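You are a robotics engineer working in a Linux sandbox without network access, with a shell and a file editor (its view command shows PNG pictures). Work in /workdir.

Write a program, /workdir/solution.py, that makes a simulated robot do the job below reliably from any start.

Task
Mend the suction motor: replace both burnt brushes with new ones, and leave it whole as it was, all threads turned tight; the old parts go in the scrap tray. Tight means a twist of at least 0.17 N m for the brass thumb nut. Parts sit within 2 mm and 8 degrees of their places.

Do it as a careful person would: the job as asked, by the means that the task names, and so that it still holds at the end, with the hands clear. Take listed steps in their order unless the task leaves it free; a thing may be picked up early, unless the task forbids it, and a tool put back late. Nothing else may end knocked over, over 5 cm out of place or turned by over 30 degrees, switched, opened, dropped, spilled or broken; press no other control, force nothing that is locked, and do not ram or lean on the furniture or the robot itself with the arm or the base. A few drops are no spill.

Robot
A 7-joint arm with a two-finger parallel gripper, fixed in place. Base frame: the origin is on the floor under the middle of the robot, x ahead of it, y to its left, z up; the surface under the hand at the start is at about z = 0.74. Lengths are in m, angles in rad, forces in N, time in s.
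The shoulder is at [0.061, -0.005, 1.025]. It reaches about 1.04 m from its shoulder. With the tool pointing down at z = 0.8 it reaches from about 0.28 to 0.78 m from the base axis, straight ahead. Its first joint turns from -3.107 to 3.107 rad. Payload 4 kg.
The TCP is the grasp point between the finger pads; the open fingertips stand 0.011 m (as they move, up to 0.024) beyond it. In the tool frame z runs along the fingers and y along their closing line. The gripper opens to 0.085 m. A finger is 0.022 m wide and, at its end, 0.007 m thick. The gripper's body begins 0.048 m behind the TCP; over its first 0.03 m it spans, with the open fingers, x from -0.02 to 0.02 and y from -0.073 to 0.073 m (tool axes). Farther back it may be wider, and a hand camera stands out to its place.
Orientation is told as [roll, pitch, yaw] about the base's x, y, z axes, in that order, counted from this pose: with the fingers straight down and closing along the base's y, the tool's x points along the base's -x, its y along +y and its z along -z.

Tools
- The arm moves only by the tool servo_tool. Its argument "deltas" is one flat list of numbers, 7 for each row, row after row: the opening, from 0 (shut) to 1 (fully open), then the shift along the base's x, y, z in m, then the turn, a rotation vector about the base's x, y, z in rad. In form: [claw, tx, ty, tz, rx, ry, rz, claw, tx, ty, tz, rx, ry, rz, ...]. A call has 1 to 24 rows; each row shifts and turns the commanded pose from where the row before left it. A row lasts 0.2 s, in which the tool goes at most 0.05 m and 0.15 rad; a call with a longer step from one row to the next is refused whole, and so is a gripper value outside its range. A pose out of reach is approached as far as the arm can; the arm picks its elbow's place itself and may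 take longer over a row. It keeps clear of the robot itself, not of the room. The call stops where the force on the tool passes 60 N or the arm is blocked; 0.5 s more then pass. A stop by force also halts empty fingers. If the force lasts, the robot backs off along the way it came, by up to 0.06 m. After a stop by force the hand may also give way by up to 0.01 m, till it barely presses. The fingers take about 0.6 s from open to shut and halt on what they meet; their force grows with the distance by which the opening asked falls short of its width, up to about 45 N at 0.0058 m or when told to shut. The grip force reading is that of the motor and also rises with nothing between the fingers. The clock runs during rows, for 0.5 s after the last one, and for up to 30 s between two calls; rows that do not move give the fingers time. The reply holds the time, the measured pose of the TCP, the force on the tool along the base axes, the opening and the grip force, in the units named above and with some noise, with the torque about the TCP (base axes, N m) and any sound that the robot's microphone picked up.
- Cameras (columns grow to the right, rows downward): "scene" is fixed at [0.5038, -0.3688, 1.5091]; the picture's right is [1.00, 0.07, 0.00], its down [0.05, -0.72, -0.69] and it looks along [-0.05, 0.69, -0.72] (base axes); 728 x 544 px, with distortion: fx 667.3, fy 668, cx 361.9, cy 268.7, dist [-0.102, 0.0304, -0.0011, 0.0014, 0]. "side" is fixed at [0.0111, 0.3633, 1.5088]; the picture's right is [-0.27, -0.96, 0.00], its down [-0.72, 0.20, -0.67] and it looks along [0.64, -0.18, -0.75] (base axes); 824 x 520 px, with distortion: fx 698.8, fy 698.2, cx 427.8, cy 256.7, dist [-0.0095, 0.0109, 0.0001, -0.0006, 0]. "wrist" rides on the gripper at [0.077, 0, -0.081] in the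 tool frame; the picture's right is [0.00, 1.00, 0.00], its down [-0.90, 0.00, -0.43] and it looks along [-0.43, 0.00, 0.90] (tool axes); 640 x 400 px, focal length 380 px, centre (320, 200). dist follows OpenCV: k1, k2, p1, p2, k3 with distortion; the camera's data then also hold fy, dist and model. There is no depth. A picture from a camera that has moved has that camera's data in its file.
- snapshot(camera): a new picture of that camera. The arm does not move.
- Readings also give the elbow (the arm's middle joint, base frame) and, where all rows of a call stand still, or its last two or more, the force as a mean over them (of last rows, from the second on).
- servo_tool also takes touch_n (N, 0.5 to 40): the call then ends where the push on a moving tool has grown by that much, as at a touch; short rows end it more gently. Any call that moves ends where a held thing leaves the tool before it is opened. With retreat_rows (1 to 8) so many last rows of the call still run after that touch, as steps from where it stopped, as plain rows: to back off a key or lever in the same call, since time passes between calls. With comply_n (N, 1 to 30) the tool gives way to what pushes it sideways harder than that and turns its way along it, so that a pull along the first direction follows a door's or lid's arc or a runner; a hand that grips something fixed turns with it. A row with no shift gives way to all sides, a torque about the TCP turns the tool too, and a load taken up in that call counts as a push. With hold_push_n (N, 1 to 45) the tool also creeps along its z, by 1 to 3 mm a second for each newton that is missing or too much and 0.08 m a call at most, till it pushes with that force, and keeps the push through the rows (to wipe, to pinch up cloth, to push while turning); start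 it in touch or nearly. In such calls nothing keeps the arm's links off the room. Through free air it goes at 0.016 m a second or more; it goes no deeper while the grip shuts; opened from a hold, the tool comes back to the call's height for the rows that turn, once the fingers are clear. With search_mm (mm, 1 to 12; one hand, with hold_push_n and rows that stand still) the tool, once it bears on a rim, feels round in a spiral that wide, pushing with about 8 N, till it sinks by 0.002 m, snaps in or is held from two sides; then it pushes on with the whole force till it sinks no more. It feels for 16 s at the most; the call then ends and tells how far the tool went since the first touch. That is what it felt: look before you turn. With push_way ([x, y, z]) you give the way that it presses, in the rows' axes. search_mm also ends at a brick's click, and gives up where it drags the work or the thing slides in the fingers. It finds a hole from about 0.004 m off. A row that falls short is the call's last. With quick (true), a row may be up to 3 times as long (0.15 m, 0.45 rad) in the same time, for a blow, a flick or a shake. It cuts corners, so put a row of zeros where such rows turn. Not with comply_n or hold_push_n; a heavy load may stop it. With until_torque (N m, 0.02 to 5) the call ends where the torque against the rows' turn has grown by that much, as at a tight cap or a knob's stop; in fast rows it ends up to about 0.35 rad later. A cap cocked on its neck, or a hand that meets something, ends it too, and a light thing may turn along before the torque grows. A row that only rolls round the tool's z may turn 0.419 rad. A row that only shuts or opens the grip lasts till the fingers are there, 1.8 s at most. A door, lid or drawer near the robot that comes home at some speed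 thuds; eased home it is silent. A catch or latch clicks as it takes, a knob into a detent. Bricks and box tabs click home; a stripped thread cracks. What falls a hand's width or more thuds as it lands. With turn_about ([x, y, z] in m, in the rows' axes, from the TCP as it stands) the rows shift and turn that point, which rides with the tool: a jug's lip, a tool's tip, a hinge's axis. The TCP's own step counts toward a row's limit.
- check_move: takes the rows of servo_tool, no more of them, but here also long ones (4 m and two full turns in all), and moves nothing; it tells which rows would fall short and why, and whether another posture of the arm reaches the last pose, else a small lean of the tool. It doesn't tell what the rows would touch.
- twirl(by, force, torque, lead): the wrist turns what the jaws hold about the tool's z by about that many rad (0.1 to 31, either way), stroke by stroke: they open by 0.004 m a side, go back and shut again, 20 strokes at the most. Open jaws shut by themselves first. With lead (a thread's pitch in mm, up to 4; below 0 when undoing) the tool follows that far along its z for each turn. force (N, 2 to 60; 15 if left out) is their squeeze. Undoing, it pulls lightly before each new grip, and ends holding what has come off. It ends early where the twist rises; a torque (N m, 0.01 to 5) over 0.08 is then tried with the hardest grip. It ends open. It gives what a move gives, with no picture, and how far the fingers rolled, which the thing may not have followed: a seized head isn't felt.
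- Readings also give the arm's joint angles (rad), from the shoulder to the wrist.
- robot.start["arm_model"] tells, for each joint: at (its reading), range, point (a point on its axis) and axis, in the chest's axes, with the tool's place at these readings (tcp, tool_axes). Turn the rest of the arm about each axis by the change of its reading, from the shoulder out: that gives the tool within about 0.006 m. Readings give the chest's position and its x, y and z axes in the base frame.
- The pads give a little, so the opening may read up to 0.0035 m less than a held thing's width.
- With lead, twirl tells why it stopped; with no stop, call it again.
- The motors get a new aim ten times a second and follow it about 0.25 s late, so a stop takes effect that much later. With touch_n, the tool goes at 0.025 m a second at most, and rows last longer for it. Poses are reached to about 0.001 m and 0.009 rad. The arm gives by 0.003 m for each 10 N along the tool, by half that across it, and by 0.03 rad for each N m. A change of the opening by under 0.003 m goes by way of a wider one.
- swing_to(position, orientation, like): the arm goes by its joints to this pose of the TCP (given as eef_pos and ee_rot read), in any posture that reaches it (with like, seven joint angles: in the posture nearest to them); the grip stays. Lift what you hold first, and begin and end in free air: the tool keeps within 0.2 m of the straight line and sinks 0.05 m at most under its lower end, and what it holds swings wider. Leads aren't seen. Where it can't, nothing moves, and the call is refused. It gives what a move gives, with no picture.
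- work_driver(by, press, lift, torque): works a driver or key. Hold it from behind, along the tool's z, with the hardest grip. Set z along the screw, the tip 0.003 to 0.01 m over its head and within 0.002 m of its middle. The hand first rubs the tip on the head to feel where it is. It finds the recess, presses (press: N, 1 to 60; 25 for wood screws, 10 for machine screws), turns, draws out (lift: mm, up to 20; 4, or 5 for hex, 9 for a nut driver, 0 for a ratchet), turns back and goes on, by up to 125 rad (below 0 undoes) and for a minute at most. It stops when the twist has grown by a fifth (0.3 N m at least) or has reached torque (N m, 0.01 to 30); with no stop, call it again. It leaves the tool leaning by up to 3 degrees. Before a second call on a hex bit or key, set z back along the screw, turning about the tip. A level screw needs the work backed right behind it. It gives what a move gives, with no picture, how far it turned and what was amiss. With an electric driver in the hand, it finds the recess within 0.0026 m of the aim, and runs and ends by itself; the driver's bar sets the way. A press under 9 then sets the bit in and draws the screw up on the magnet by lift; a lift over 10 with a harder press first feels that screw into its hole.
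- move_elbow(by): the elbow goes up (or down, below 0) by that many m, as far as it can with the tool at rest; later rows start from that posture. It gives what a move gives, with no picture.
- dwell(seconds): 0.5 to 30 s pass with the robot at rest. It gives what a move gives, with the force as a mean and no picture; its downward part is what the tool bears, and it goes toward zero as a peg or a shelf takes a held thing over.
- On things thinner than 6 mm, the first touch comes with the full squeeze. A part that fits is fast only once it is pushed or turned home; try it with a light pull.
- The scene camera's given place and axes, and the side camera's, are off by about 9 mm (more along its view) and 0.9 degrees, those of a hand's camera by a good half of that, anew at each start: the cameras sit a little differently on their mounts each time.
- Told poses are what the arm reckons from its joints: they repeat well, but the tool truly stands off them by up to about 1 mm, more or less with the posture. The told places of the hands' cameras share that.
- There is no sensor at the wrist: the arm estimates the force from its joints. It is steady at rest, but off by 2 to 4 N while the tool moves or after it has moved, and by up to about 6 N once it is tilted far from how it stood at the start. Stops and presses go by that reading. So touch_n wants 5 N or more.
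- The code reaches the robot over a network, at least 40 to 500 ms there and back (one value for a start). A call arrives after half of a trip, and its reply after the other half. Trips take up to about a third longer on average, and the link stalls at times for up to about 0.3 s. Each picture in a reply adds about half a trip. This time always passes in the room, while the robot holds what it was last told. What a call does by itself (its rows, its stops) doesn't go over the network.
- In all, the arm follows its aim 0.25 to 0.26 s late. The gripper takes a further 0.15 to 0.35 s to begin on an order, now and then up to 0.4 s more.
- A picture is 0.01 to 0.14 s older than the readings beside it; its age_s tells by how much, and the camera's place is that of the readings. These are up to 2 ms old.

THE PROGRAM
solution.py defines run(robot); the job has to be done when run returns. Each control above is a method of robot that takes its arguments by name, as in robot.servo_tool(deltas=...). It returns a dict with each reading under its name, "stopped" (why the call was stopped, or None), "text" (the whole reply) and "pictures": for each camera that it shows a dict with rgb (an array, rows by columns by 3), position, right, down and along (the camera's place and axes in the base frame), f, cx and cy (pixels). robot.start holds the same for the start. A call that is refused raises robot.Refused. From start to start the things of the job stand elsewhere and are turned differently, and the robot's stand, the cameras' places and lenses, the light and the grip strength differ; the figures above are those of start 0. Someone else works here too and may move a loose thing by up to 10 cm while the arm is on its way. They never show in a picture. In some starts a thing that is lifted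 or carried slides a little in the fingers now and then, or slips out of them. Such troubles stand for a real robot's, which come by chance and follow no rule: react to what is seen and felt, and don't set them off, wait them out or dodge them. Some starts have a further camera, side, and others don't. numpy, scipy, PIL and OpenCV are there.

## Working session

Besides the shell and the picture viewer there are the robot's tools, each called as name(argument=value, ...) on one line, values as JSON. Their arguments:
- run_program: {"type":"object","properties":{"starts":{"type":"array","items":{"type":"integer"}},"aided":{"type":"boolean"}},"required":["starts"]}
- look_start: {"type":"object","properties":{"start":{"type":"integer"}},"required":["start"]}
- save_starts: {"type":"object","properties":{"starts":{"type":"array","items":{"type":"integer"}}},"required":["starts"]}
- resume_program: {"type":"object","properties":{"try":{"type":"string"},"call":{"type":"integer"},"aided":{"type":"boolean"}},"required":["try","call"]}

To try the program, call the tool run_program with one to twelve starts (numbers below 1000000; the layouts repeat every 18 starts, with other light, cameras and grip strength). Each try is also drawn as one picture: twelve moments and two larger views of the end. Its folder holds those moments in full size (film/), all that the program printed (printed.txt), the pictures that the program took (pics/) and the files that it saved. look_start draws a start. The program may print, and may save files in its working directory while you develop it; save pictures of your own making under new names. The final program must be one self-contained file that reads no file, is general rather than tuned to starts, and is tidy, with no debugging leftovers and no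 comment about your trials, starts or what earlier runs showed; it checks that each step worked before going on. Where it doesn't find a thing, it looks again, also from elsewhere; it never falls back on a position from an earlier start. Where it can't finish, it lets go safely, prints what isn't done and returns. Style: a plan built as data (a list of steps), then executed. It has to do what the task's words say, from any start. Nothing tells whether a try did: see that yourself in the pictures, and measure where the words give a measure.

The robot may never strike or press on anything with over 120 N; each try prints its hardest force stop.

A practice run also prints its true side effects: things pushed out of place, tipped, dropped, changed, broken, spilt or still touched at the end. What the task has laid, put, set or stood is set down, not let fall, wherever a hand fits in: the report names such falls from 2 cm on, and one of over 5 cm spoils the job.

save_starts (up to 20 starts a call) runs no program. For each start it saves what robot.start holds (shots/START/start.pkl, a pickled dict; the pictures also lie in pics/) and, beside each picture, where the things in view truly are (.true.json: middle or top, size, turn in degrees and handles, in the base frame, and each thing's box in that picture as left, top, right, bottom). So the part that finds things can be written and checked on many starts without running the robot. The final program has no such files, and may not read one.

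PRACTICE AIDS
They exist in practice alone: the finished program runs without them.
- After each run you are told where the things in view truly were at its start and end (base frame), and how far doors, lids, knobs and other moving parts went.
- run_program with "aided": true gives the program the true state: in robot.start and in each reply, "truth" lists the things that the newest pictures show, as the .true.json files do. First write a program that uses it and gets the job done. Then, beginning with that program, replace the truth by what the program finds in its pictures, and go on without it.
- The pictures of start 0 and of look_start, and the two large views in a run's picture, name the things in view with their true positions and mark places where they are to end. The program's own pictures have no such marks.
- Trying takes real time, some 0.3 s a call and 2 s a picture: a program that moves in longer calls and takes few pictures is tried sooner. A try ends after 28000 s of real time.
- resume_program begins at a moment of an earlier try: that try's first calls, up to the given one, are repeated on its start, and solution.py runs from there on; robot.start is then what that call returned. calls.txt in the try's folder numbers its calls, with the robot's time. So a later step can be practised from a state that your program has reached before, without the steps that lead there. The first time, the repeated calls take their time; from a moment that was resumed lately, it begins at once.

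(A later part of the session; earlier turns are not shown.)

```bash
cd /workdir && cat src/a_geometry.py src/b1_solids.py src/b2_shapes.py
```

```text
"""Replace both brushes of the suction motor.

The job is the list PLAN at the end of this file. Parts are found by colour, measured by
fitting the edges of small solid models to the hand camera's pictures, and seated by touch.

The motor's frame has its origin on the bench under the shaft, x along the brushes and y along
the studs, toward the outlet pipe. A part's frame has its origin in the middle of its underside.
"""
from dataclasses import dataclass
from functools import cached_property
from itertools import chain, product
from typing import Callable

import cv2
import numpy as np
from scipy.optimize import least_squares
from scipy.spatial.transform import Rotation

# ------------------------------------------------------------------------------- geometry

BENCH_Z = 0.74
UP = np.array([0.0, 0.0, 1.0])
FINGERS_DOWN = np.diag([-1.0, 1.0, -1.0, 1.0])
inv = np.linalg.inv
norm = np.linalg.norm


class Trouble(Exception):
    """A step did not work out."""


class Dropped(Trouble):
    """The held part has left the fingers."""


def wrap(angle):
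    return (angle + np.pi) % (2 * np.pi) - np.pi


def shift(x=0.0, y=0.0, z=0.0):
    pose = np.eye(4)
    pose[:3, 3] = x, y, z
    return pose


def turn(x=0.0, y=0.0, z=0.0):
    pose = np.eye(4)
    pose[:3, :3] = cv2.Rodrigues(np.array([x, y, z], float))[0]
    return pose


def level(position, yaw):
    return shift(*position) @ turn(z=yaw)


def turned_about(pose, point, rotvec):
    return shift(*point) @ turn(*rotvec) @ shift(*-point) @ pose


def nudged(pose, change):
    """The pose shifted and turned along its own axes by six numbers."""
    return pose @ shift(*change[:3]) @ turn(*change[3:])


def carry_points(pose, points):
    return np.asarray(points) @ pose[:3, :3].T + pose[:3, 3]


def rotvec_of(pose):
    return Rotation.from_matrix(pose[:3, :3]).as_rotvec()


def lean_of(pose):
    """The turn about a level axis that takes the vertical to the pose's z axis."""
    axis = np.cross(UP, pose[:3, 2])
    if norm(axis) < 1e-9:
        return np.array([0.0 if pose[2, 2] > 0 else np.pi, 0.0, 0.0])
    return axis / norm(axis) * np.arctan2(norm(axis), pose[2, 2])


def yaw_of(pose):
    upright = turn(*-lean_of(pose)) @ pose
    return np.arctan2(upright[1, 0], upright[0, 0])


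def grid(xs, ys, zs):
    return np.stack(np.meshgrid(xs, ys, zs, indexing="ij"), -1).reshape(-1, 3).astype(float)


def span(half, step):
    return np.arange(-round(half / step), round(half / step) + 1) * step


# --------------------------------------------------------------------------- solid models

class Prism:
    """An upright convex prism. Its measures are given in millimetres."""

    def __init__(self, outline, heights, colour=None, smooth=False, traced=True):
        self.colour, self.smooth, self.traced = colour, smooth, traced
        self.outline = np.array(outline, float) / 1000
        self.low, self.high = np.array(heights, float) / 1000
        sides = np.roll(self.outline, -1, 0) - self.outline
        self.lengths = norm(sides, axis=1)
        self.sides = np.c_[sides / self.lengths[:, None], np.zeros(len(sides))]
        self.normals = np.vstack([np.cross(self.sides, UP), -UP, UP])
        self.offsets = np.r_[(self.normals[:-2, :2] * self.outline).sum(1), -self.low, self.high]
        self.corners = np.vstack([np.c_[self.outline, np.full(len(sides), z)]
                                  for z in (self.low, self.high)])
        self.middle = self.corners.mean(0)

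    def distance(self, points):
        beyond = points @ self.normals.T - self.offsets
        sideways, endways = beyond[..., :-2].max(-1), beyond[..., -2:].max(-1)
        return np.where(np.minimum(sideways, endways) > 0, np.hypot(sideways, endways),
                        np.maximum(sideways, endways))

    def hides(self, points, eye):
        room = self.offsets - 0.0002 - points @ self.normals.T
        rate = (eye - points) @ self.normals.T + 1e-12
        enters = np.where(rate < 0, room / rate, 0).max(1)
        leaves = np.where(rate > 0, room / rate, 1).min(1)
        return np.maximum(enters, 0) < leaves

    def behind(self, other, eye):
        between = (other.corners @ self.normals.T - self.offsets).min(0).argmax()
        return self.normals[between] @ eye > self.offsets[between]

    def rim(self, spacing):
        """Points round the outline, and the side that each lies on."""
        ends = np.cumsum(self.lengths)
        count = max(int(ends[-1] / spacing), 8)
        along = (np.arange(count) + 0.5) * ends[-1] / count
        side = np.searchsorted(ends, along)
        along -= (ends - self.lengths)[side]
        return self.outline[side] + self.sides[side, :2] * along[:, None], side

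    @cached_property
    def skin(self):
        """Points all over the surface."""
        rim, middle = self.rim(0.005)[0], self.middle[:2]
        rings = [(rim, z) for z in np.linspace(self.low, self.high, int((self.high - self.low) / 0.005) + 2)]
        rings += product([middle + share * (rim - middle) for share in (0.25, 0.5, 0.75)],
                         (self.low, self.high))
        return np.vstack([self.corners] + [np.c_[ring, np.full(len(rim), z)] for ring, z in rings])

    def edges(self, eye, spacing):
        """Points along the edges that face the eye, each followed by its edge's direction."""
        facing = self.normals @ eye > self.offsets
        rim, side = self.rim(spacing)
        rows = [np.c_[rim, np.full(len(rim), z), self.sides[side]][facing[side] | end_faces]
                for z, end_faces in ((self.low, facing[-2]), (self.high, facing[-1]))]
        after, before = facing[:-2], np.roll(facing[:-2], 1)
        for corner in self.outline[after ^ before if self.smooth else after | before]:
            rows += [[[*corner, z, *UP]] for z in np.arange(self.low + spacing / 2, self.high, spacing)]
        return np.vstack(rows)


def block(xs, ys, zs, colour=None, **options):
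    return Prism([(xs[0], ys[0]), (xs[1], ys[0]), (xs[1], ys[1]), (xs[0], ys[1])], zs, colour, **options)


def rod(radius, zs, colour=None, at=(0, 0), **options):
    angles = np.arange(40) * np.pi / 20
    return Prism(at + radius * np.c_[np.cos(angles), np.sin(angles)], zs, colour, smooth=True, **options)


BOARD = [block((-75, 75), (-75, 85), (0.5, 8.5)),
         *(rod(3.5, (9.0, 9.3), at=at) for at in product((-65, 65), (-65, 75))),
         block((16, 70), (28, 77), (8, 46), traced=False),
         block((-69, 69), (-14, 14), (8, 26), traced=False),
         block((-14, 14), (-69, 69), (8, 26), traced=False)]
MOTOR = [rod(55, (9, 48), traced=False),
         rod(57.2, (34, 43.5)),
         Prism([(32, -28), (32, 28), (22, 38), (-22, 38), (-32, 28), (-32, -28), (-22, -38), (22, -38)],
               (48.5, 79)),
         rod(28, (79, 86), traced=False),
         block((-52.4, 52.4), (-14, 14), (90, 94)),
         block((13.6, 52.6), (-10.5, 10.5), (94, 99)),
         block((-52.6, -13.6), (-10.5, 10.5), (94, 99)),
         rod(12, (94, 109.3)),
         rod(4, (109.3, 145.7)),
         *(rod(6.2, (48, 111), at=(0, y)) for y in (-46, 46)),
         *(rod(2.85, (111, 130), at=(0, y)) for y in (-46, 46))]
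TRAY = [block((-55, 55), (-50, 50), (0, 28))]
TRAY_FLOOR = 0.004
LEAFLET = [block((-250, 250), (0, 100), (0, 297))]
LEAFLET_LEAN = 0.47

FINGER = [block((-11.5, 11.5), (0, 7.5), (-40, 0)),
          block((-7.5, 7.5), (7, 14), (-40, -11)),
          block((-19.5, 19.5), (2, 21), (-62, -40)),
          block((-14, 14), (20, 39), (-64, -45))]
PALM = [block((-20, 20), (-36, 36), (-80, -36)),
        block((-14, 14), (-56, 56), (-60, -40)),
        block((-14, 14), (-66, 66), (-84, -56)),
        rod(33, (-92, -77)),
        rod(40, (-142, -88)),
        rod(47, (-330, -120)),
        block((-66, -30), (-22, 22), (-122, -76)),
        block((30, 106), (-23, 23), (-118, -70)),
        block((20, 100), (-48, 48), (-185, -140))]
CAMERA_MOUNT = shift(0.077, 0.0, -0.082) @ turn(y=-0.4425) @ turn(z=np.pi / 2)
TIP_DEPTH = 0.024
TIP_CORNERS = grid([-0.011, 0.011], [0], [TIP_DEPTH])


def finger_bodies(tool, width):
    """The two fingers. Their tips swing forward on a link as they shut."""
    tip = np.sqrt(0.0575 ** 2 - (width / 2 - 0.0057) ** 2) - 0.0335
    return [(FINGER, tool @ turn(z=half) @ shift(0, width / 2, tip)) for half in (0, np.pi)]


@dataclass(eq=False)
class Kind:
    """What all parts of one sort have in common."""
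    prisms: list
    holds: list          # the lines across which it can be gripped, each with its width
    pinch: np.ndarray    # the point that goes between the pads
    tip_height: float    # of the fingertips over its underside, when it is held upright
    travel: float        # from its seat up to where it is clear of what guides it
    spins: int           # in how many turns about its axis it fits its seat
    rests: list          # the ways in which it can lie on the bench, upright first
    thread: float = 0.0  # how far it is screwed down

    @cached_property
    def corners(self):
        return np.vstack([prism.corners for prism in self.prisms])

    @cached_property
    def radius(self):
        return norm(self.corners[:, :2], axis=1).max()

    @cached_property
    def middle(self):
        return UP * self.corners[:, 2].max() / 2

    @property
    def colour(self):
        return self.prisms[0].colour

    @property
    def width(self):
        return self.holds[0][1]

    @property
    def grip(self):
        """The tool's pose, in the part's frame, for taking it out and putting it in."""
        return shift(z=self.tip_height + TIP_DEPTH) @ FINGERS_DOWN

    def resting(self, pose, floor):
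        """The pose, raised or lowered till the part lies on the floor."""
        return shift(z=floor - carry_points(pose, self.corners)[:, 2].min()) @ pose

    def squeezed(self, pose):
        """A pose in the tool's frame, once the pads have centred and squared the part."""
        pinch = carry_points(pose, self.pinch)
        line = max((pose[:3, :3] @ line for line, _ in self.holds), key=lambda line: abs(line[1]))
        return shift(y=-pinch[1]) @ turned_about(pose, pinch, np.cross(line, [0, np.sign(line[1]), 0]))


def all_round(width):
    return [(np.array([np.sin(angle), np.cos(angle), 0]), width) for angle in np.arange(6) * np.pi / 6]


ROUND = 12
ON_ANY_SIDE = [turn(x=quarter * np.pi / 2) for quarter in (0, 1, -1, 2)]
ALONG, ACROSS = np.eye(3)[:2]
FAN = Kind([rod(29.2, (0, 1.8), "pale"), rod(27, (1.8, 7), "pale", traced=False), rod(9, (1.8, 24.7), "pale")],
           holds=all_round(0.018), pinch=0.019 * UP, tip_height=0.0135, travel=0.017, spins=ROUND,
           rests=[turn(), turn(y=2.43)])
NUT = Kind([rod(6.6, (0, 15.5), "brass"), rod(11.35, (15.5, 26.7), "brass"), rod(3.05, (26.7, 27), "dark")],
           holds=all_round(0.0226), pinch=0.021 * UP, tip_height=0.015, travel=0.016, spins=ROUND,
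           rests=[turn(), turn(y=1.27), turn(y=np.pi / 2), turn(y=np.pi)], thread=0.006)
BRACKET = Kind([block((-43, 43), (-9, 9), (0, 5), "pale"), block((-7.8, 7.8), (-40, 40), (0, 5), "pale"),
                *(rod(9.5, (0, 5.2), "pale", at=(0, y)) for y in (-46, 46)),
                *(rod(4, (5.2, 5.25), at=(0, y)) for y in (-46, 46)),
                rod(14, (5, 18.5), "pale"), rod(10.4, (18.5, 19.2), "red")],
               holds=all_round(0.0268), pinch=0.012 * UP, tip_height=0.0075, travel=0.037, spins=2,
               rests=[turn(), turn(y=2.68)])
NEW_BRUSH = Kind([block((-15.7, 15.7), (-6.75, 6.75), (0, 15.6), "blue"),
                  block((-20, -15.7), (-4, 4), (6.1, 13.3), "dark"),
                  block((-13.95, 16.05), (-3.4, 3.4), (15.6, 15.9), "brass"),
                  block((15.7, 16.05), (-3.4, 3.4), (6.1, 15.6), "brass")],
                 holds=[(ACROSS, 0.0139), (ALONG, 0.0355), (UP, 0.016)], pinch=0.008 * UP, tip_height=0.0082,
                 travel=0.010, spins=1, rests=ON_ANY_SIDE + [turn(y=np.pi / 2)])
OLD_BRUSH = Kind([block((-16, 16), (-7, 7), (0, 16), "dark")],
                 holds=[(ACROSS, 0.0145), (ALONG, 0.0325)], pinch=0.008 * UP, tip_height=0.0082,
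                 travel=0.010, spins=2, rests=[turn()])
```

```bash
cd /workdir && cat src/d_arm.py src/e_bench.py src/f_grasp.py
```

```text
# ------------------------------------------------------------------------------------ arm

FULL_OPENING = 0.085
ROW_SHIFT, ROW_TURN, ROW_ROLL, MOST_ROWS = 0.045, 0.14, 0.41, 24


class Arm:
    """Moves the tool between absolute poses and keeps the latest readings."""

    def __init__(self, robot):
        self.robot = robot
        self.read(robot.start)
        model = robot.start["arm_model"]
        joints = np.array(model["point"])
        self.shoulder = robot.start["chest position"] + np.array([*joints[0, :2], joints[1, 2]])
        self.reach = norm(joints[3] - joints[1]) + norm(joints[5] - joints[3]) - 0.004
        self.hand_length = norm(joints[5] - model["tcp"])
        self.opening = min(self.width, FULL_OPENING)
        self.aim, self.aim_weight = self.pose.copy(), 1

    def read(self, reply):
        self.reply = reply
        attitude = Rotation.from_euler("xyz", reply["ee_rot"]).as_rotvec()
        self.pose = shift(*reply["eef_pos"]) @ turn(*attitude) @ FINGERS_DOWN
        self.width = reply["grip_width"]
        self.force = np.array(reply.get("mean force", reply["wrist_force"]))
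        return reply

    def heard(self, sound):
        return any(line.startswith("heard") and sound in line
                   for line in self.reply["text"].splitlines())

    def bearing(self, point):
        return np.arctan2(point[1] - self.shoulder[1], point[0] - self.shoulder[0])

    def wrist_angle(self, pose):
        """About what the last joint reads at this pose with the elbow up."""
        return wrap(yaw_of(pose @ FINGERS_DOWN) - self.bearing(pose[:3, 3]) - np.pi)

    def pointing_down(self, point, wrist_angle):
        return level(point, self.bearing(point) + np.pi + wrist_angle) @ FINGERS_DOWN

    def stretch(self, pose):
        """How far the wrist would be beyond its reach."""
        return norm(pose[:3, 3] - self.hand_length * pose[:3, 2] - self.shoulder) - self.reach

    def within_reach(self, pose):
        """The pose, leaning about the fingertips as far as it takes to reach it."""
        tips = carry_points(pose, [0, 0, TIP_DEPTH])
        bearing = self.bearing(tips)
        axis = np.array([np.sin(bearing), -np.cos(bearing), 0.0])
        for _ in range(6):
            pose = turned_about(pose, tips, axis * max(self.stretch(pose), 0) / self.hand_length)
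        return pose

    def unfold(self, pose):
        """Swings to the pose with the elbow up."""
        pose = self.within_reach(pose)
        like = [self.bearing(pose[:3, 3]), 0.5, 0.0, 1.3, 0.0, 1.3, self.wrist_angle(pose)]
        attitude = Rotation.from_matrix((pose @ FINGERS_DOWN)[:3, :3]).as_euler("xyz")
        self.read(self.robot.swing_to(position=pose[:3, 3].tolist(), orientation=attitude.tolist(),
                                      like=[float(q) for q in like]))
        self.forget_aim()

    def forget_aim(self):
        self.aim, self.aim_weight = self.pose.copy(), 1

    def way_to(self, goal, step):
        """Poses on a straight line to the goal, turning the way that the last joint allows."""
        here, there = self.aim @ FINGERS_DOWN, self.within_reach(goal) @ FINGERS_DOWN
        joint = self.reply["joint angles"][6]
        yaw = (self.wrist_angle(goal) - joint - wrap(self.wrist_angle(self.aim) - joint)
               + wrap(self.bearing(there[:3, 3]) - self.bearing(here[:3, 3])))
        short = wrap(yaw_of(there) - yaw_of(here))
        yaw = short if abs(short) < 0.2 else yaw + wrap(short - yaw)
        lean = lean_of(there) - lean_of(here)
        way = there[:3, 3] - here[:3, 3]
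        count = int(max(norm(way) / step, np.hypot(yaw, 1.2 * norm(lean)) / ROW_TURN)) + 1
        while True:
            poses = [self.within_reach(shift(*here[:3, 3] + s * way) @ turn(*lean_of(here) + s * lean)
                                       @ turn(z=yaw_of(here) + s * yaw) @ FINGERS_DOWN)
                     for s in np.arange(1, count + 1) / count]
            if all(norm(rotvec_of(b @ inv(a))) < ROW_TURN + 0.005
                   and norm(b[:3, 3] - a[:3, 3]) < ROW_SHIFT + 0.004
                   for a, b in zip([self.aim] + poses, poses)):
                return poses
            count += 1

    def follow(self, poses, **options):
        """Runs through the poses, a row each. Returns why it stopped early, or None."""
        for first in range(0, len(poses), MOST_ROWS):
            rows = []
            for pose in poses[first:first + MOST_ROWS]:
                rows += [self.opening / FULL_OPENING, *pose[:3, 3] - self.aim[:3, 3],
                         *rotvec_of(pose @ inv(self.aim))]
                self.aim = pose
            stopped = self.read(self.robot.servo_tool(deltas=[float(x) for x in rows],
                                                      **options))["stopped"]
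            if stopped or "out of reach" in self.reply["text"]:
                self.forget_aim()
                if stopped and "left the tool" in stopped:
                    raise Dropped("the part slipped out of the fingers")
                return stopped or "out of reach"
        return None

    def move(self, goal, step=ROW_SHIFT):
        """Goes through free air, and learns from where it ends what the motors aim at."""
        stopped = self.follow(self.way_to(goal, step))
        if stopped:
            raise Trouble(f"the arm was stopped on its way: {stopped}")
        self.aim_weight = min(self.aim_weight + 1, 5)
        miss = inv(self.aim) @ self.pose
        self.aim = nudged(self.aim, np.r_[miss[:3, 3], rotvec_of(miss)] / self.aim_weight)

    def feel(self, goal, newtons, step=0.003):
        """Goes slowly toward the goal, till something resists. Returns the distance left."""
        self.follow(self.way_to(goal, step), touch_n=newtons)
        return norm(self.within_reach(goal)[:3, 3] - self.pose[:3, 3])

    def feel_round(self):
        """Presses lightly and feels round in a spiral till the held part sinks in."""
        self.follow([self.aim] * 2, hold_push_n=7, search_mm=3)
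        self.forget_aim()

    def roll(self, angle, advance=0.0, step=ROW_ROLL):
        """Turns about the tool's axis, clockwise from above, and advances along it."""
        count = int(abs(angle) / step) + 1
        stopped = self.follow([self.aim @ shift(z=advance * s) @ turn(z=angle * s)
                               for s in np.arange(1, count + 1) / count])
        if stopped:
            raise Trouble(f"the wrist was stopped: {stopped}")

    def set_fingers(self, opening):
        if abs(opening - self.opening) > 1e-4:
            self.opening = min(opening, FULL_OPENING)
            self.follow([self.aim])

    def twirl(self, **options):
        self.read(self.robot.twirl(**options))
        self.opening = self.width
        self.forget_aim()
        return self.reply["stopped"] or ""


# ---------------------------------------------------------------------------------- bench

CELL = 0.006
PLENTY_OF_ROOM = 0.012


@dataclass(eq=False)
class Part:
    kind: Kind
    seat: np.ndarray         # in the motor's frame
    place: str = "motor"     # or "bench", "hand", "tray"
    pose: np.ndarray = None  # in the base frame; in the tool's frame while it is in the hand


class Bench:
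    """What is known of where things are."""

    def __init__(self, motor):
        self.board = self.motor = motor
        self.leaflet = self.tray = None
        self.parts = {"fan": Part(FAN, shift(z=0.131)), "bracket": Part(BRACKET, shift(z=0.111))}
        for number, side in ((1, turn()), (2, turn(z=np.pi))):
            self.parts[f"nut {number}"] = Part(NUT, side @ shift(y=-0.046, z=0.116))
            self.parts[f"burnt brush {number}"] = Part(OLD_BRUSH, side @ shift(x=0.0333, z=0.094))
            self.parts[f"new brush {number}"] = Part(NEW_BRUSH, side @ shift(x=0.0333, z=0.094), "bench")
        side = span(0.42, CELL)
        self.cells = (motor[:3, 3] + grid(side, side, [0])).reshape(len(side), len(side), 3)
        self.bare = np.zeros(self.cells.shape[:2], bool)

    def at(self, place, but=None):
        return [part for part in self.parts.values() if part.place == place and part is not but]

    def stack(self, but=None):
        """The motor and what is fitted to it, in its own frame."""
        return [(MOTOR, shift())] + [(part.kind.prisms, part.seat) for part in self.at("motor", but)]

    def fixtures(self, but=None):
        bodies = [(BOARD, self.board)] + [(prisms, self.motor @ seat) for prisms, seat in self.stack(but)]
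        if self.leaflet is not None:
            bodies.append((LEAFLET, self.leaflet @ turn(x=-LEAFLET_LEAN)))
        if self.tray is not None:
            bodies.append((TRAY, self.tray))
        return bodies

    def loose(self, but=None):
        return [(part.kind.prisms, part.pose) for part in self.at("bench", but) if part.pose is not None]

    def hand_in(self, picture):
        return picture.fingers + [(part.kind.prisms, picture.tool @ part.pose) for part in self.at("hand")]

    def clearance(self, tool, opening, but=None):
        """How near the hand comes to anything, up to PLENTY_OF_ROOM."""
        hand = np.vstack([carry_points(pose, prism.skin)
                          for prisms, pose in [(PALM, tool)] + finger_bodies(tool, opening) for prism in prisms])
        nearest = min(carry_points(tool, prism.corners)[:, 2].min() for prism in PALM) - BENCH_Z
        for prisms, pose in self.fixtures(but) + self.loose(but):
            points = carry_points(inv(pose), hand)
            corners = np.vstack([prism.corners for prism in prisms])
            points = points[np.all((points > corners.min(0) - PLENTY_OF_ROOM)
                                   & (points < corners.max(0) + PLENTY_OF_ROOM), 1)]
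            nearest = min(nearest, *(prism.distance(points).min(initial=PLENTY_OF_ROOM) for prism in prisms))
        return nearest

    def note_bare_mat(self, picture):
        in_view = picture.within(~picture.mask_of(self.fixtures() + self.hand_in(picture), 8), self.cells)
        self.bare[in_view] = picture.shows("mat", self.cells[in_view])

    def free_spots(self, kind, shoulder):
        """Places with room for a part and the fingers, the handiest first."""
        _, labels, stats, _ = cv2.connectedComponentsWithStats(self.bare.astype(np.uint8), connectivity=4)
        from_motor = norm(self.cells - self.motor[:3, 3], axis=2)
        mat = np.isin(labels, labels[self.bare & (from_motor < 0.13)])
        room = cv2.distanceTransform(mat.astype(np.uint8), cv2.DIST_L2, 5) * CELL - kind.radius
        from_arm = abs(norm(self.cells[..., :2] - shoulder[:2], axis=2) - 0.5)
        cost = from_motor + 8 * np.maximum(0.033 - room, 0) + 3 * np.maximum(from_arm - 0.14, 0)
        cost[(room < 0.012) | (from_arm > 0.2)] = np.inf
        while np.isfinite(cost.min()):
            spot = self.cells[np.unravel_index(cost.argmin(), cost.shape)]
            cost[norm(self.cells - spot, axis=2) < 0.015] = np.inf
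            yield spot


# --------------------------------------------------------------------------------- grasps

SPARE_OPENING = 0.009
WRIST_LIMIT = 2.75
PITCH_RANGE = np.radians([-50, 35])
PITCHES = np.radians([0, -12, 12, -25, 25, -37, 35, -50])
LEANS = np.radians([0, -6, 6, -12, 12])


def is_upright(pose):
    return pose[2, 2] > 0.98


def pitched(yaw, pitch, lean=0.0):
    return turn(z=yaw) @ turn(x=lean) @ turn(y=pitch) @ FINGERS_DOWN


def righting_pitch(held):
    """The pitch of the hand that brings a held part nearest to upright, and the tilt that is left."""
    pitches = np.linspace(*PITCH_RANGE, 171)
    upright = np.sin(pitches) * held[0, 2] - np.cos(pitches) * held[2, 2]
    return pitches[upright.argmax()], np.arccos(min(upright.max(), 1))


def seating_pose(arm, motor, part, held):
    """The tool's pose at which the part, held like this, is in its seat."""
    seat = motor @ part.seat
    tools = [seat @ turn(z=2 * np.pi * k / part.kind.spins) @ inv(held) for k in range(part.kind.spins)]
    in_line = [tool for tool in tools if abs(tool[:3, 1] @ motor[:3, 1]) > 0.96] or tools
    tool = arm.within_reach(min(in_line, key=lambda tool: abs(arm.wrist_angle(tool))))
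    return shift(*(seat - tool @ held)[:3, 3]) @ tool


def fit_to_seat(arm, motor, part, held):
    """Whether the part can be put in its seat the way it is held."""
    kind, tool = part.kind, seating_pose(arm, motor, part, held)
    off = carry_points(held, kind.pinch) - carry_points(inv(kind.grip), kind.pinch)
    return (held[2, 2] < -np.cos(0.1) and abs(off[0]) < 0.004 and abs(off[2]) < 0.003
            and abs(tool[:3, 1] @ motor[:3, 1]) > 0.96 and abs(arm.wrist_angle(tool)) < WRIST_LIMIT)


def grasps_on(arm, part):
    """All the tool's poses, each with the width gripped, that could take the part off the bench."""
    kind, pinch = part.kind, carry_points(part.pose, part.kind.pinch)
    floor = carry_points(part.pose, kind.corners)[:, 2].min()
    lowest = floor + (kind.tip_height if is_upright(part.pose) else 0.003)
    for (line, width), half, pitch, lean in product(kind.holds, (-np.pi / 2, np.pi / 2), PITCHES, LEANS):
        line = part.pose[:3, :3] @ line
        if abs(line[2]) < 0.2:
            tool = arm.within_reach(shift(*pinch) @ pitched(np.arctan2(line[1], line[0]) + half, pitch, lean)
                                    @ shift(z=0.006 - TIP_DEPTH))
            tips = carry_points(tool, TIP_CORNERS)[:, 2].min() - abs(tool[2, 1]) * width / 2
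            tool = shift(z=max(lowest - tips, 0)) @ tool
            if abs(arm.wrist_angle(tool)) < WRIST_LIMIT and abs(tool[2, 1]) < 0.23:
                yield tool, width


def choose_grasp(arm, bench, part, failed):
    """The plainest grasp that has room, if possible one with which the part can go straight in."""
    options = []
    for tool, width in grasps_on(arm, part):
        held = part.kind.squeezed(inv(tool) @ part.pose)
        cost = (4 * righting_pitch(held)[1] + norm(lean_of(tool @ FINGERS_DOWN)) + 2 * abs(tool[2, 1])
                + 0.6 * (not fit_to_seat(arm, bench.motor, part, held))
                + 0.05 * abs(arm.wrist_angle(tool)) + 0.08 * norm(rotvec_of(tool @ inv(arm.pose)))
                - 10 * width * (not is_upright(part.pose))
                + sum(norm((tool - other)[:3] * [1, 1, 1, 20]) < 0.2 for other in failed))
        options.append((cost, tool, width))
    best = (np.inf, None, None)
    for cost, tool, width in sorted(options, key=lambda option: option[0]):
        if cost >= best[0]:
            break
        room = bench.clearance(tool, width + SPARE_OPENING, part)
        eye = (tool @ CAMERA_MOUNT)[:3, 3] + 0.04 * UP
        cost += 150 * max(0.009 - room, 0)
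        cost += 2 * hidden(carry_points(part.pose, part.kind.corners), eye, bench.fixtures()).mean()
        if room > 0.002 and cost < best[0]:
            best = (cost, tool, width)
    if best[1] is None:
        raise Trouble("there is no room for the hand round the part")
    return best[1:]


def choose_parking(arm, bench, part):
    """The tool's pose that sets the held part down on a free spot, as upright as it can be."""
    kind, pitch = part.kind, righting_pitch(part.pose)[0]
    for spot in bench.free_spots(kind, arm.shoulder):
        for wrist in sorted([-2.1, -1.6, -1.1, -0.6, 0.6, 1.1, 1.6, 2.1],
                            key=lambda angle: abs(angle - arm.wrist_angle(arm.pose))):
            tool = pitched(arm.bearing(spot) + np.pi + wrist, pitch)
            lowest = min(carry_points(tool @ part.pose, kind.corners)[:, 2].min(),
                         carry_points(tool, TIP_CORNERS)[:, 2].min() - 0.001)
            tool = shift(*spot - [*carry_points(tool @ part.pose, kind.middle)[:2], lowest]) @ tool
            if arm.stretch(tool) < 0 and bench.clearance(tool, arm.width + SPARE_OPENING) > 0.01:
                return tool
    raise Trouble("there is no free spot on the bench")
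```

```bash
cd /workdir && cat src/g_eyes.py src/h_job.py
```

```text
# -------------------------------------------------------------------------------- looking

TRAVEL_Z = BENCH_Z + 0.22
LIKELY, SURE = 0.5, 0.66


class Looker:
    """Carries the hand camera about and keeps what is known of the bench up to date."""

    def __init__(self, robot):
        self.robot, self.arm = robot, Arm(robot)
        self.bench = self.mount = None

    def rise(self, height=TRAVEL_Z):
        if self.arm.aim[2, 3] < height - 0.005:
            self.arm.move(shift(z=height - self.arm.aim[2, 3]) @ self.arm.aim)

    def go_over(self, tool):
        """Goes to above this pose, high enough to clear the motor."""
        self.rise()
        self.arm.move(shift(z=max(TRAVEL_Z - tool[2, 3], 0)) @ tool)

    def hover(self, tool, height):
        miss = inv(self.arm.within_reach(shift(z=self.arm.aim[2, 3] - tool[2, 3]) @ tool)) @ self.arm.aim
        if norm(miss[:3, 3]) > 0.008 or norm(rotvec_of(miss)) > 0.1:
            self.go_over(tool)
        self.arm.move(shift(z=height) @ tool)

    def snapshot(self, camera):
        return self.robot.snapshot(camera=camera)["pictures"][camera]

    def look(self):
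        picture = Picture(self.snapshot("wrist"), self.arm.pose, self.arm.width)
        if self.mount is not None:
            picture.pose = picture.tool @ self.mount
            self.bench.note_bare_mat(picture)
        return picture

    def look_round(self, near):
        """Pictures from above one place after another, beginning nearest to this point."""
        places = self.bench.motor[:3, 3] + grid(span(0.3, 0.15), span(0.3, 0.15), [0])
        places = places[abs(norm(places[:, :2] - self.arm.shoulder[:2], axis=1) - 0.55) < 0.22]
        for place in sorted(places, key=lambda place: norm(place - near)):
            self.go_over(self.arm.pointing_down(place + 0.3 * UP, 0))
            yield self.look()

    def spot_board(self):
        """Where the board is, from the fixed cameras or else from a sweep of the hand camera."""
        arm = self.arm
        fixed = [name for name in self.robot.start["pictures"] if name != "wrist"]
        yield spot_motor([Picture(self.snapshot(name)) for name in fixed], arm.shoulder)
        for bearing in (0, 0.6, -0.6, 1.2, -1.2):
            place = arm.shoulder + [0.5 * np.cos(bearing), 0.5 * np.sin(bearing), 0.1]
            arm.unfold(arm.pointing_down(place, 0))
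            yield spot_motor([self.look()], arm.shoulder)

    def survey(self):
        """Finds the motor, the leaflet and the tray, and calibrates the hand camera on the motor."""
        arm, self.mount = self.arm, None
        for rough in self.spot_board():
            if rough is not None:
                arm.unfold(arm.pointing_down(rough[:3, 3] + 0.31 * UP, 0) @ shift(x=0.02))
                pictures = [self.look()]
                motor, _ = match_near(MOTOR_PATTERN, pictures, rough, 0.05, np.pi, turns=24)
                motor, score = match_near(MOTOR_PATTERN, pictures, motor, 0.008, 0.12)
                if score > 0.65:
                    break
        else:
            raise Trouble("the motor is not to be seen")
        for half, height, back in ((0, 0.3, 0.04), (0, 0.2, 0.005), (np.pi, 0.2, 0.005), (np.pi, 0.3, 0.04)):
            tool = motor @ turn(z=half) @ shift(z=height) @ FINGERS_DOWN
            wrist = np.clip(arm.wrist_angle(tool), -WRIST_LIMIT, WRIST_LIMIT)
            arm.move(arm.pointing_down(tool[:3, 3], wrist) @ shift(x=back))
            pictures.append(self.look())
        mount, motor, support = calibrate(pictures, motor, Bench(motor).stack() + [(BOARD, shift())])
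        if support < 0.5:
            raise Trouble("the motor does not look as it should")
        self.mount, self.bench = mount, Bench(motor)
        for picture in pictures:
            picture.pose = picture.tool @ mount
        behind = carry_points(motor, grid([0], np.arange(0.09, 0.35, 0.002), [0]))
        self.bench.leaflet, _ = match_pattern(LEAFLET_PATTERN, pictures, behind, yaw_of(motor) + span(0.2, 0.01))
        self.find_tray(pictures)
        for picture in pictures:
            self.bench.note_bare_mat(picture)

    def find_tray(self, pictures):
        """Finds the tray in these pictures, or else by looking round."""
        bench = self.bench
        places = bench.cells[::2, ::2].reshape(-1, 3)
        near = bench.motor if bench.tray is None else bench.tray
        for picture in chain(pictures, self.look_round(near[:3, 3])):
            likely = places[picture.shows("yellow", places[:, None] + TRAY_PATTERN[1][2]).mean(1) > 0.4]
            if len(likely):
                tray, _ = match_pattern(TRAY_PATTERN, [picture], likely, np.arange(18) * np.pi / 18)
                tray, score = match_near(TRAY_PATTERN, [picture], tray, 0.01, 0.15)
                if score > 0.75:
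                    bench.tray = tray
                    return
        raise Trouble("the scrap tray is not to be seen")

    def see_motor(self, picture):
        bench = self.bench
        motor, support = measure_motor(picture, bench.board, bench.motor, bench.stack(), bench.hand_in(picture))
        if support < 0.3:
            raise Trouble("the motor is not where it was")
        bench.motor = shift(z=BENCH_Z - motor[2, 3]) @ motor
        return motor

    def see_held(self, part, picture):
        if self.arm.width < 0.008:
            raise Dropped("the fingers are empty")
        if part.kind is not OLD_BRUSH:
            part.pose, _ = measure_held(picture, part.kind, part.pose)

    def see_loose(self, part, picture):
        """Looks for the part on the bench in this picture. Returns how sure the find is, up to 1."""
        bench, kind = self.bench, part.kind
        others = bench.fixtures() + picture.fingers
        taken = [carry_points(other.pose, other.kind.middle) for other in bench.at("bench", part)
                 if other.pose is not None and other.kind is kind]
        found = [(score, pose) for score, pose in find_loose(picture, kind, others, picture.mask_of(others, 1))
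                 if score > LIKELY and all(norm(carry_points(pose, kind.middle) - at) > 0.012 for at in taken)]
        if not found:
            return 0.0
        near = picture.tool if part.pose is None else part.pose
        score, part.pose = max(found, key=lambda item: item[0] - 3 * norm((item[1] - near)[:2, 3]))
        return score

    def find(self, part):
        """Finds a part that lies on the bench: where it was last seen, or else anywhere."""
        near = self.bench.motor[:3, 3] if part.pose is None else part.pose[:3, 3]
        wrist = np.clip(self.arm.wrist_angle(self.arm.aim), -1.6, 1.6)
        self.go_over(self.arm.pointing_down([*near[:2], TRAVEL_Z + 0.08 * (part.pose is None)], wrist))
        for picture in chain([self.look()], self.look_round(near)):
            score = self.see_loose(part, picture)
            if LIKELY < score < SURE:
                away = part.pose[:3, 3] - self.bench.motor[:3, 3]
                tool = level(part.pose[:3, 3], np.arctan2(-away[1], -away[0])) @ FINGERS_DOWN
                self.go_over(self.arm.pointing_down(tool[:3, 3], np.clip(self.arm.wrist_angle(tool), -2, 2)))
                score = self.see_loose(part, self.look())
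            if score >= SURE:
                return
        raise Trouble("the part is not to be seen")

    def seat_error(self, part, pictures):
        """How far the part is from its seat, in metres and in radians, and its edges' support."""
        kind, bench = part.kind, self.bench
        seats = [self.see_motor(picture) @ part.seat for picture in pictures]

        def views_of(x):
            return [(picture, picture.pose, [(kind.prisms, pivoted(seat, x, kind.middle[2]))],
                     picture.fingers + bench.fixtures(part)) for picture, seat in zip(pictures, seats)]
        x, support = fit_edges(views_of, [0.001, 0.001, 0.002, 0.03, 0.03, 0.03 * (kind.spins != ROUND)],
                               (4, 3, 2, 1.5, 1, 0.8))
        return norm(x[:3]), norm(x[3:]), np.mean(support)


# ------------------------------------------------------------------------------- handling

THREAD_PITCH = 0.001
STROKE = 5.0
TIGHTENING_TORQUE = 0.25


class Mechanic(Looker):
    """The things that the hand does. Each public step can be begun again after trouble."""

    def __init__(self, robot):
        super().__init__(robot)
        self.failed_grasps = []

    def grip(self, part, tool, width, pose):
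        """Lowers the open fingers round the part, which is at this pose, and shuts them."""
        arm = self.arm
        over = carry_points(pose, part.kind.corners)[:, 2].max() - carry_points(tool, TIP_CORNERS)[:, 2].min()
        arm.move(shift(z=over + 0.004) @ tool)
        if arm.feel(tool, 8, 0.005) > 0.003:
            raise Trouble("the fingers met something on their way down")
        arm.set_fingers(0)
        if abs(arm.width - width) > 0.003:
            arm.set_fingers(width + SPARE_OPENING)
            raise Trouble("the fingers did not shut on the part")

    def take(self, part, pose):
        part.place, part.pose = "hand", part.kind.squeezed(inv(self.arm.pose) @ pose)

    def let_go(self, part, place):
        part.place, part.pose = place, self.arm.pose @ part.pose
        self.arm.set_fingers(max(self.arm.width, part.kind.width) + SPARE_OPENING)

    def pick_up(self, part):
        """Takes a part off the bench. The last look at it is from just above."""
        arm = self.arm
        self.find(part)
        tool, width = choose_grasp(arm, self.bench, part, self.failed_grasps)
        for _ in range(4):
            arm.set_fingers(width + SPARE_OPENING)
            self.hover(tool, 0.045)
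            if self.see_loose(part, self.look()) < SURE:
                raise Trouble("the part is no longer where it was")
            before, (tool, width) = tool, choose_grasp(arm, self.bench, part, self.failed_grasps)
            if norm((tool - before)[:3, 3]) < 0.008 and norm(rotvec_of(tool @ inv(before))) < 0.1:
                break
        else:
            raise Trouble("the part does not stay in one place")
        self.failed_grasps.append(tool)
        self.grip(part, tool, width, part.pose)
        self.failed_grasps.clear()
        self.take(part, part.pose)
        arm.move(shift(z=0.02) @ arm.aim, 0.01)
        self.see_held(part, self.look())

    def set_down(self, part, tool, place):
        self.hover(tool, 0.012)
        if self.arm.feel(shift(z=-0.002) @ tool, 6, 0.002) > 0.009:
            raise Trouble("something is in the way where the part should go")
        self.let_go(part, place)
        self.arm.move(shift(z=0.045) @ self.arm.aim, 0.02)

    def park(self, part):
        """Sets the held part down on a spot that a look from above shows to be free."""
        tool = None
        for _ in range(4):
            before, tool = tool, choose_parking(self.arm, self.bench, part)
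            if before is not None and norm((tool - before)[:2, 3]) < 0.03:
                break
            self.go_over(tool)
            self.see_held(part, self.look())
        self.set_down(part, tool, "bench")
        if self.see_loose(part, self.look()) < SURE:
            raise Trouble("the part is not where it was set down")

    def stroke(self, part, seat, way):
        """One turn of the wrist on a nut: down its thread if way is 1, up if it is -1."""
        arm = self.arm
        arm.set_fingers(part.kind.width + SPARE_OPENING)
        arm.roll(arm.wrist_angle(arm.aim) - way * STROKE / 2)
        off = (seat[:3, 3] - carry_points(arm.pose @ inv(part.kind.grip), part.kind.pinch))[:2]
        if norm(off) > 0.0012:
            arm.forget_aim()
            arm.move(shift(*off) @ arm.aim)
        arm.set_fingers(part.kind.width - 0.008)
        if abs(arm.width - part.kind.width) > 0.003:
            raise Trouble("the nut is not between the fingers")
        arm.roll(way * STROKE, way * STROKE * THREAD_PITCH / (2 * np.pi))

    def undo(self, part, seat):
        """Turns a nut up its thread till a light pull brings it along."""
        arm = self.arm
        for count in range(1, 17):
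            self.stroke(part, seat, -1)
            if count * STROKE / (2 * np.pi) > part.kind.thread / THREAD_PITCH + 0.5:
                before = arm.aim
                if arm.feel(shift(z=0.007) @ before, 7, 0.001) < 0.002 and not arm.reply["stopped"]:
                    return
                arm.move(before)
        raise Trouble("the nut does not come off")

    def tighten(self, part, seat):
        """Runs a nut down, turns it firmly home and checks that it then resists the torque."""
        arm = self.arm
        height = (arm.pose @ inv(part.kind.grip))[2, 3] - seat[2, 3]
        for _ in range(int(min(height, part.kind.thread) / THREAD_PITCH * 2 * np.pi / STROKE)):
            self.stroke(part, seat, 1)
        turned_home = False
        for _ in range(8):
            arm.set_fingers(part.kind.width + SPARE_OPENING)
            arm.roll(arm.wrist_angle(arm.aim) - 1.5)
            resists = "torque" in arm.twirl(by=8, force=30, torque=TIGHTENING_TORQUE, lead=1000 * THREAD_PITCH)
            if resists and turned_home and abs(arm.reply["fingers rolled"]) < 1.0:
                return
            turned_home = resists
            if resists:
                arm.set_fingers(part.kind.width + SPARE_OPENING)
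                arm.roll(arm.wrist_angle(arm.aim) - 1.5)
                arm.set_fingers(0)
                arm.roll(1.6, step=0.08)
        raise Trouble("the nut does not get tight")

    def take_out(self, part):
        """Takes a part off the motor."""
        arm, kind = self.arm, part.kind
        self.rise()
        arm.set_fingers(kind.width + SPARE_OPENING)
        self.hover(seating_pose(arm, self.bench.motor, part, inv(kind.grip)), 0.035)
        motor = self.see_motor(self.look())
        seat = motor @ part.seat
        self.grip(part, seating_pose(arm, motor, part, inv(kind.grip)), kind.width, seat)
        if kind.thread:
            self.undo(part, seat)
        self.take(part, arm.pose @ inv(kind.grip) if kind.thread else seat)
        before = arm.aim
        if arm.feel(shift(z=kind.travel + 0.003) @ before, 13, 0.002) > 0.003:
            arm.move(before)
            self.let_go(part, "motor")
            raise Trouble("the part does not come off")
        self.see_held(part, self.look())

    def fetch(self, part):
        if part.place == "motor":
            self.take_out(part)
        elif part.place != "hand":
            self.pick_up(part)

    def put_in(self, part):
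        """Lowers the held part onto its seat, by sight and then by touch."""
        arm, kind = self.arm, part.kind
        for _ in range(3):
            self.hover(seating_pose(arm, self.bench.motor, part, part.pose), kind.travel + 0.012)
            picture = self.look()
            self.see_held(part, picture)
            motor = self.see_motor(picture)
            if not fit_to_seat(arm, motor, part, part.pose):
                raise Trouble("the part has shifted in the fingers")
            tool = seating_pose(arm, motor, part, part.pose)
            goal = shift(z=kind.thread - 0.002) @ tool
            arm.move(shift(z=kind.travel + 0.003) @ tool)
            arm.feel(goal, 9, 0.002)
            if arm.pose[2, 3] - tool[2, 3] > kind.thread + 0.002:
                arm.feel_round()
                arm.feel(shift(z=goal[2, 3] - arm.aim[2, 3]) @ arm.aim, 12, 0.002)
            if arm.pose[2, 3] - tool[2, 3] < kind.thread + 0.002:
                return motor @ part.seat
        self.park(part)
        raise Trouble("the part does not go in")

    def remove(self, part):
        """Takes a part off and keeps it on the bench."""
        self.fetch(part)
        self.park(part)

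    def scrap(self, part):
        """Takes a part off and lays it in the emptier half of the tray."""
        arm, bench = self.arm, self.bench
        self.fetch(part)
        self.go_over(arm.pointing_down(bench.tray[:3, 3], 0) @ shift(x=0.02))
        picture = self.look()
        self.find_tray([picture])
        slots = [bench.tray @ turn(z=half) @ shift(x=0.017, z=TRAY_FLOOR) @ turn(z=np.pi / 2) for half in (0, np.pi)]
        outline = part.kind.prisms[0].skin
        slot = max(slots, key=lambda slot: picture.shows("yellow", carry_points(slot, outline)).mean())
        tool = min((arm.within_reach(slot @ turn(z=half) @ part.kind.grip) for half in (0, np.pi)),
                   key=lambda tool: abs(arm.wrist_angle(tool)))
        self.set_down(part, tool, "tray")
        if self.look().shows("dark", carry_points(part.pose, outline)).mean() < 0.3:
            raise Trouble("the part is not to be seen in the tray")

    def fit(self, part):
        """Puts a part in its place on the motor and makes it fast."""
        arm = self.arm
        self.fetch(part)
        for _ in range(4):
            if fit_to_seat(arm, self.bench.motor, part, part.pose):
                break
            self.park(part)
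            self.pick_up(part)
        seat = self.put_in(part)
        self.let_go(part, "motor")
        if part.kind.thread:
            self.tighten(part, seat)
            arm.set_fingers(part.kind.width + SPARE_OPENING)
        arm.move(shift(z=0.015) @ arm.aim)
        pictures = [self.look()]
        self.rise()
        distance, angle, support = self.seat_error(part, pictures + [self.look()])
        if distance > 0.002 or angle > np.radians(8) or support < 0.4:
            raise Trouble("the part does not sit in its place")

    def stand_clear(self):
        self.rise(TRAVEL_Z + 0.1)

    def recover(self, trouble):
        """Brings the hand, and what is known of it, to a state from which a step can begin."""
        held = self.bench.at("hand") if self.bench else []
        if held and (isinstance(trouble, Dropped) or self.arm.width < 0.008):
            self.let_go(held[0], "bench")
        elif not held and self.arm.opening < self.arm.width - 0.002:
            self.arm.set_fingers(self.arm.width + SPARE_OPENING)

    def give_up(self):
        for part in self.bench.at("hand") if self.bench else []:
            self.park(part)
        self.stand_clear()


# ----------------------------------------------------------------------------------- plan

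@dataclass
class Step:
    words: str
    action: Callable
    part: str = None


PLAN = [
    Step("find the motor and the scrap tray", Mechanic.survey),
    Step("pull the fan off", Mechanic.remove, "fan"),
    Step("undo the first thumb nut", Mechanic.remove, "nut 1"),
    Step("undo the second thumb nut", Mechanic.remove, "nut 2"),
    Step("lift the end bracket off", Mechanic.remove, "bracket"),
    Step("lay the first burnt brush in the scrap tray", Mechanic.scrap, "burnt brush 1"),
    Step("lay the second burnt brush in the scrap tray", Mechanic.scrap, "burnt brush 2"),
    Step("fit the first new brush, its carbon toward the shaft", Mechanic.fit, "new brush 1"),
    Step("fit the second new brush, its carbon toward the shaft", Mechanic.fit, "new brush 2"),
    Step("put the end bracket back", Mechanic.fit, "bracket"),
    Step("screw the first thumb nut tight", Mechanic.fit, "nut 1"),
    Step("screw the second thumb nut tight", Mechanic.fit, "nut 2"),
    Step("push the fan home", Mechanic.fit, "fan"),
    Step("take the hand clear", Mechanic.stand_clear),
]
ATTEMPTS = 6


def carry_out(mechanic, step):
    """Tries a step till it works. Tells whether it did."""
    trouble = None
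    for _ in range(ATTEMPTS):
        try:
            if trouble:
                mechanic.recover(trouble)
            step.action(mechanic, *[mechanic.bench.parts[step.part]] if step.part else [])
            return True
        except (Trouble, mechanic.robot.Refused) as error:
            trouble = error
            print(f"Trouble with '{step.words}': {trouble}")
    return False


def run(robot):
    mechanic = Mechanic(robot)
    for index, step in enumerate(PLAN):
        if not carry_out(mechanic, step):
            carry_out(mechanic, Step("let go safely", Mechanic.give_up))
            print("Not done:", "; ".join(left.words for left in PLAN[index:-1]))
            return
    print("Done: both brushes are replaced and the motor is whole again.")
```

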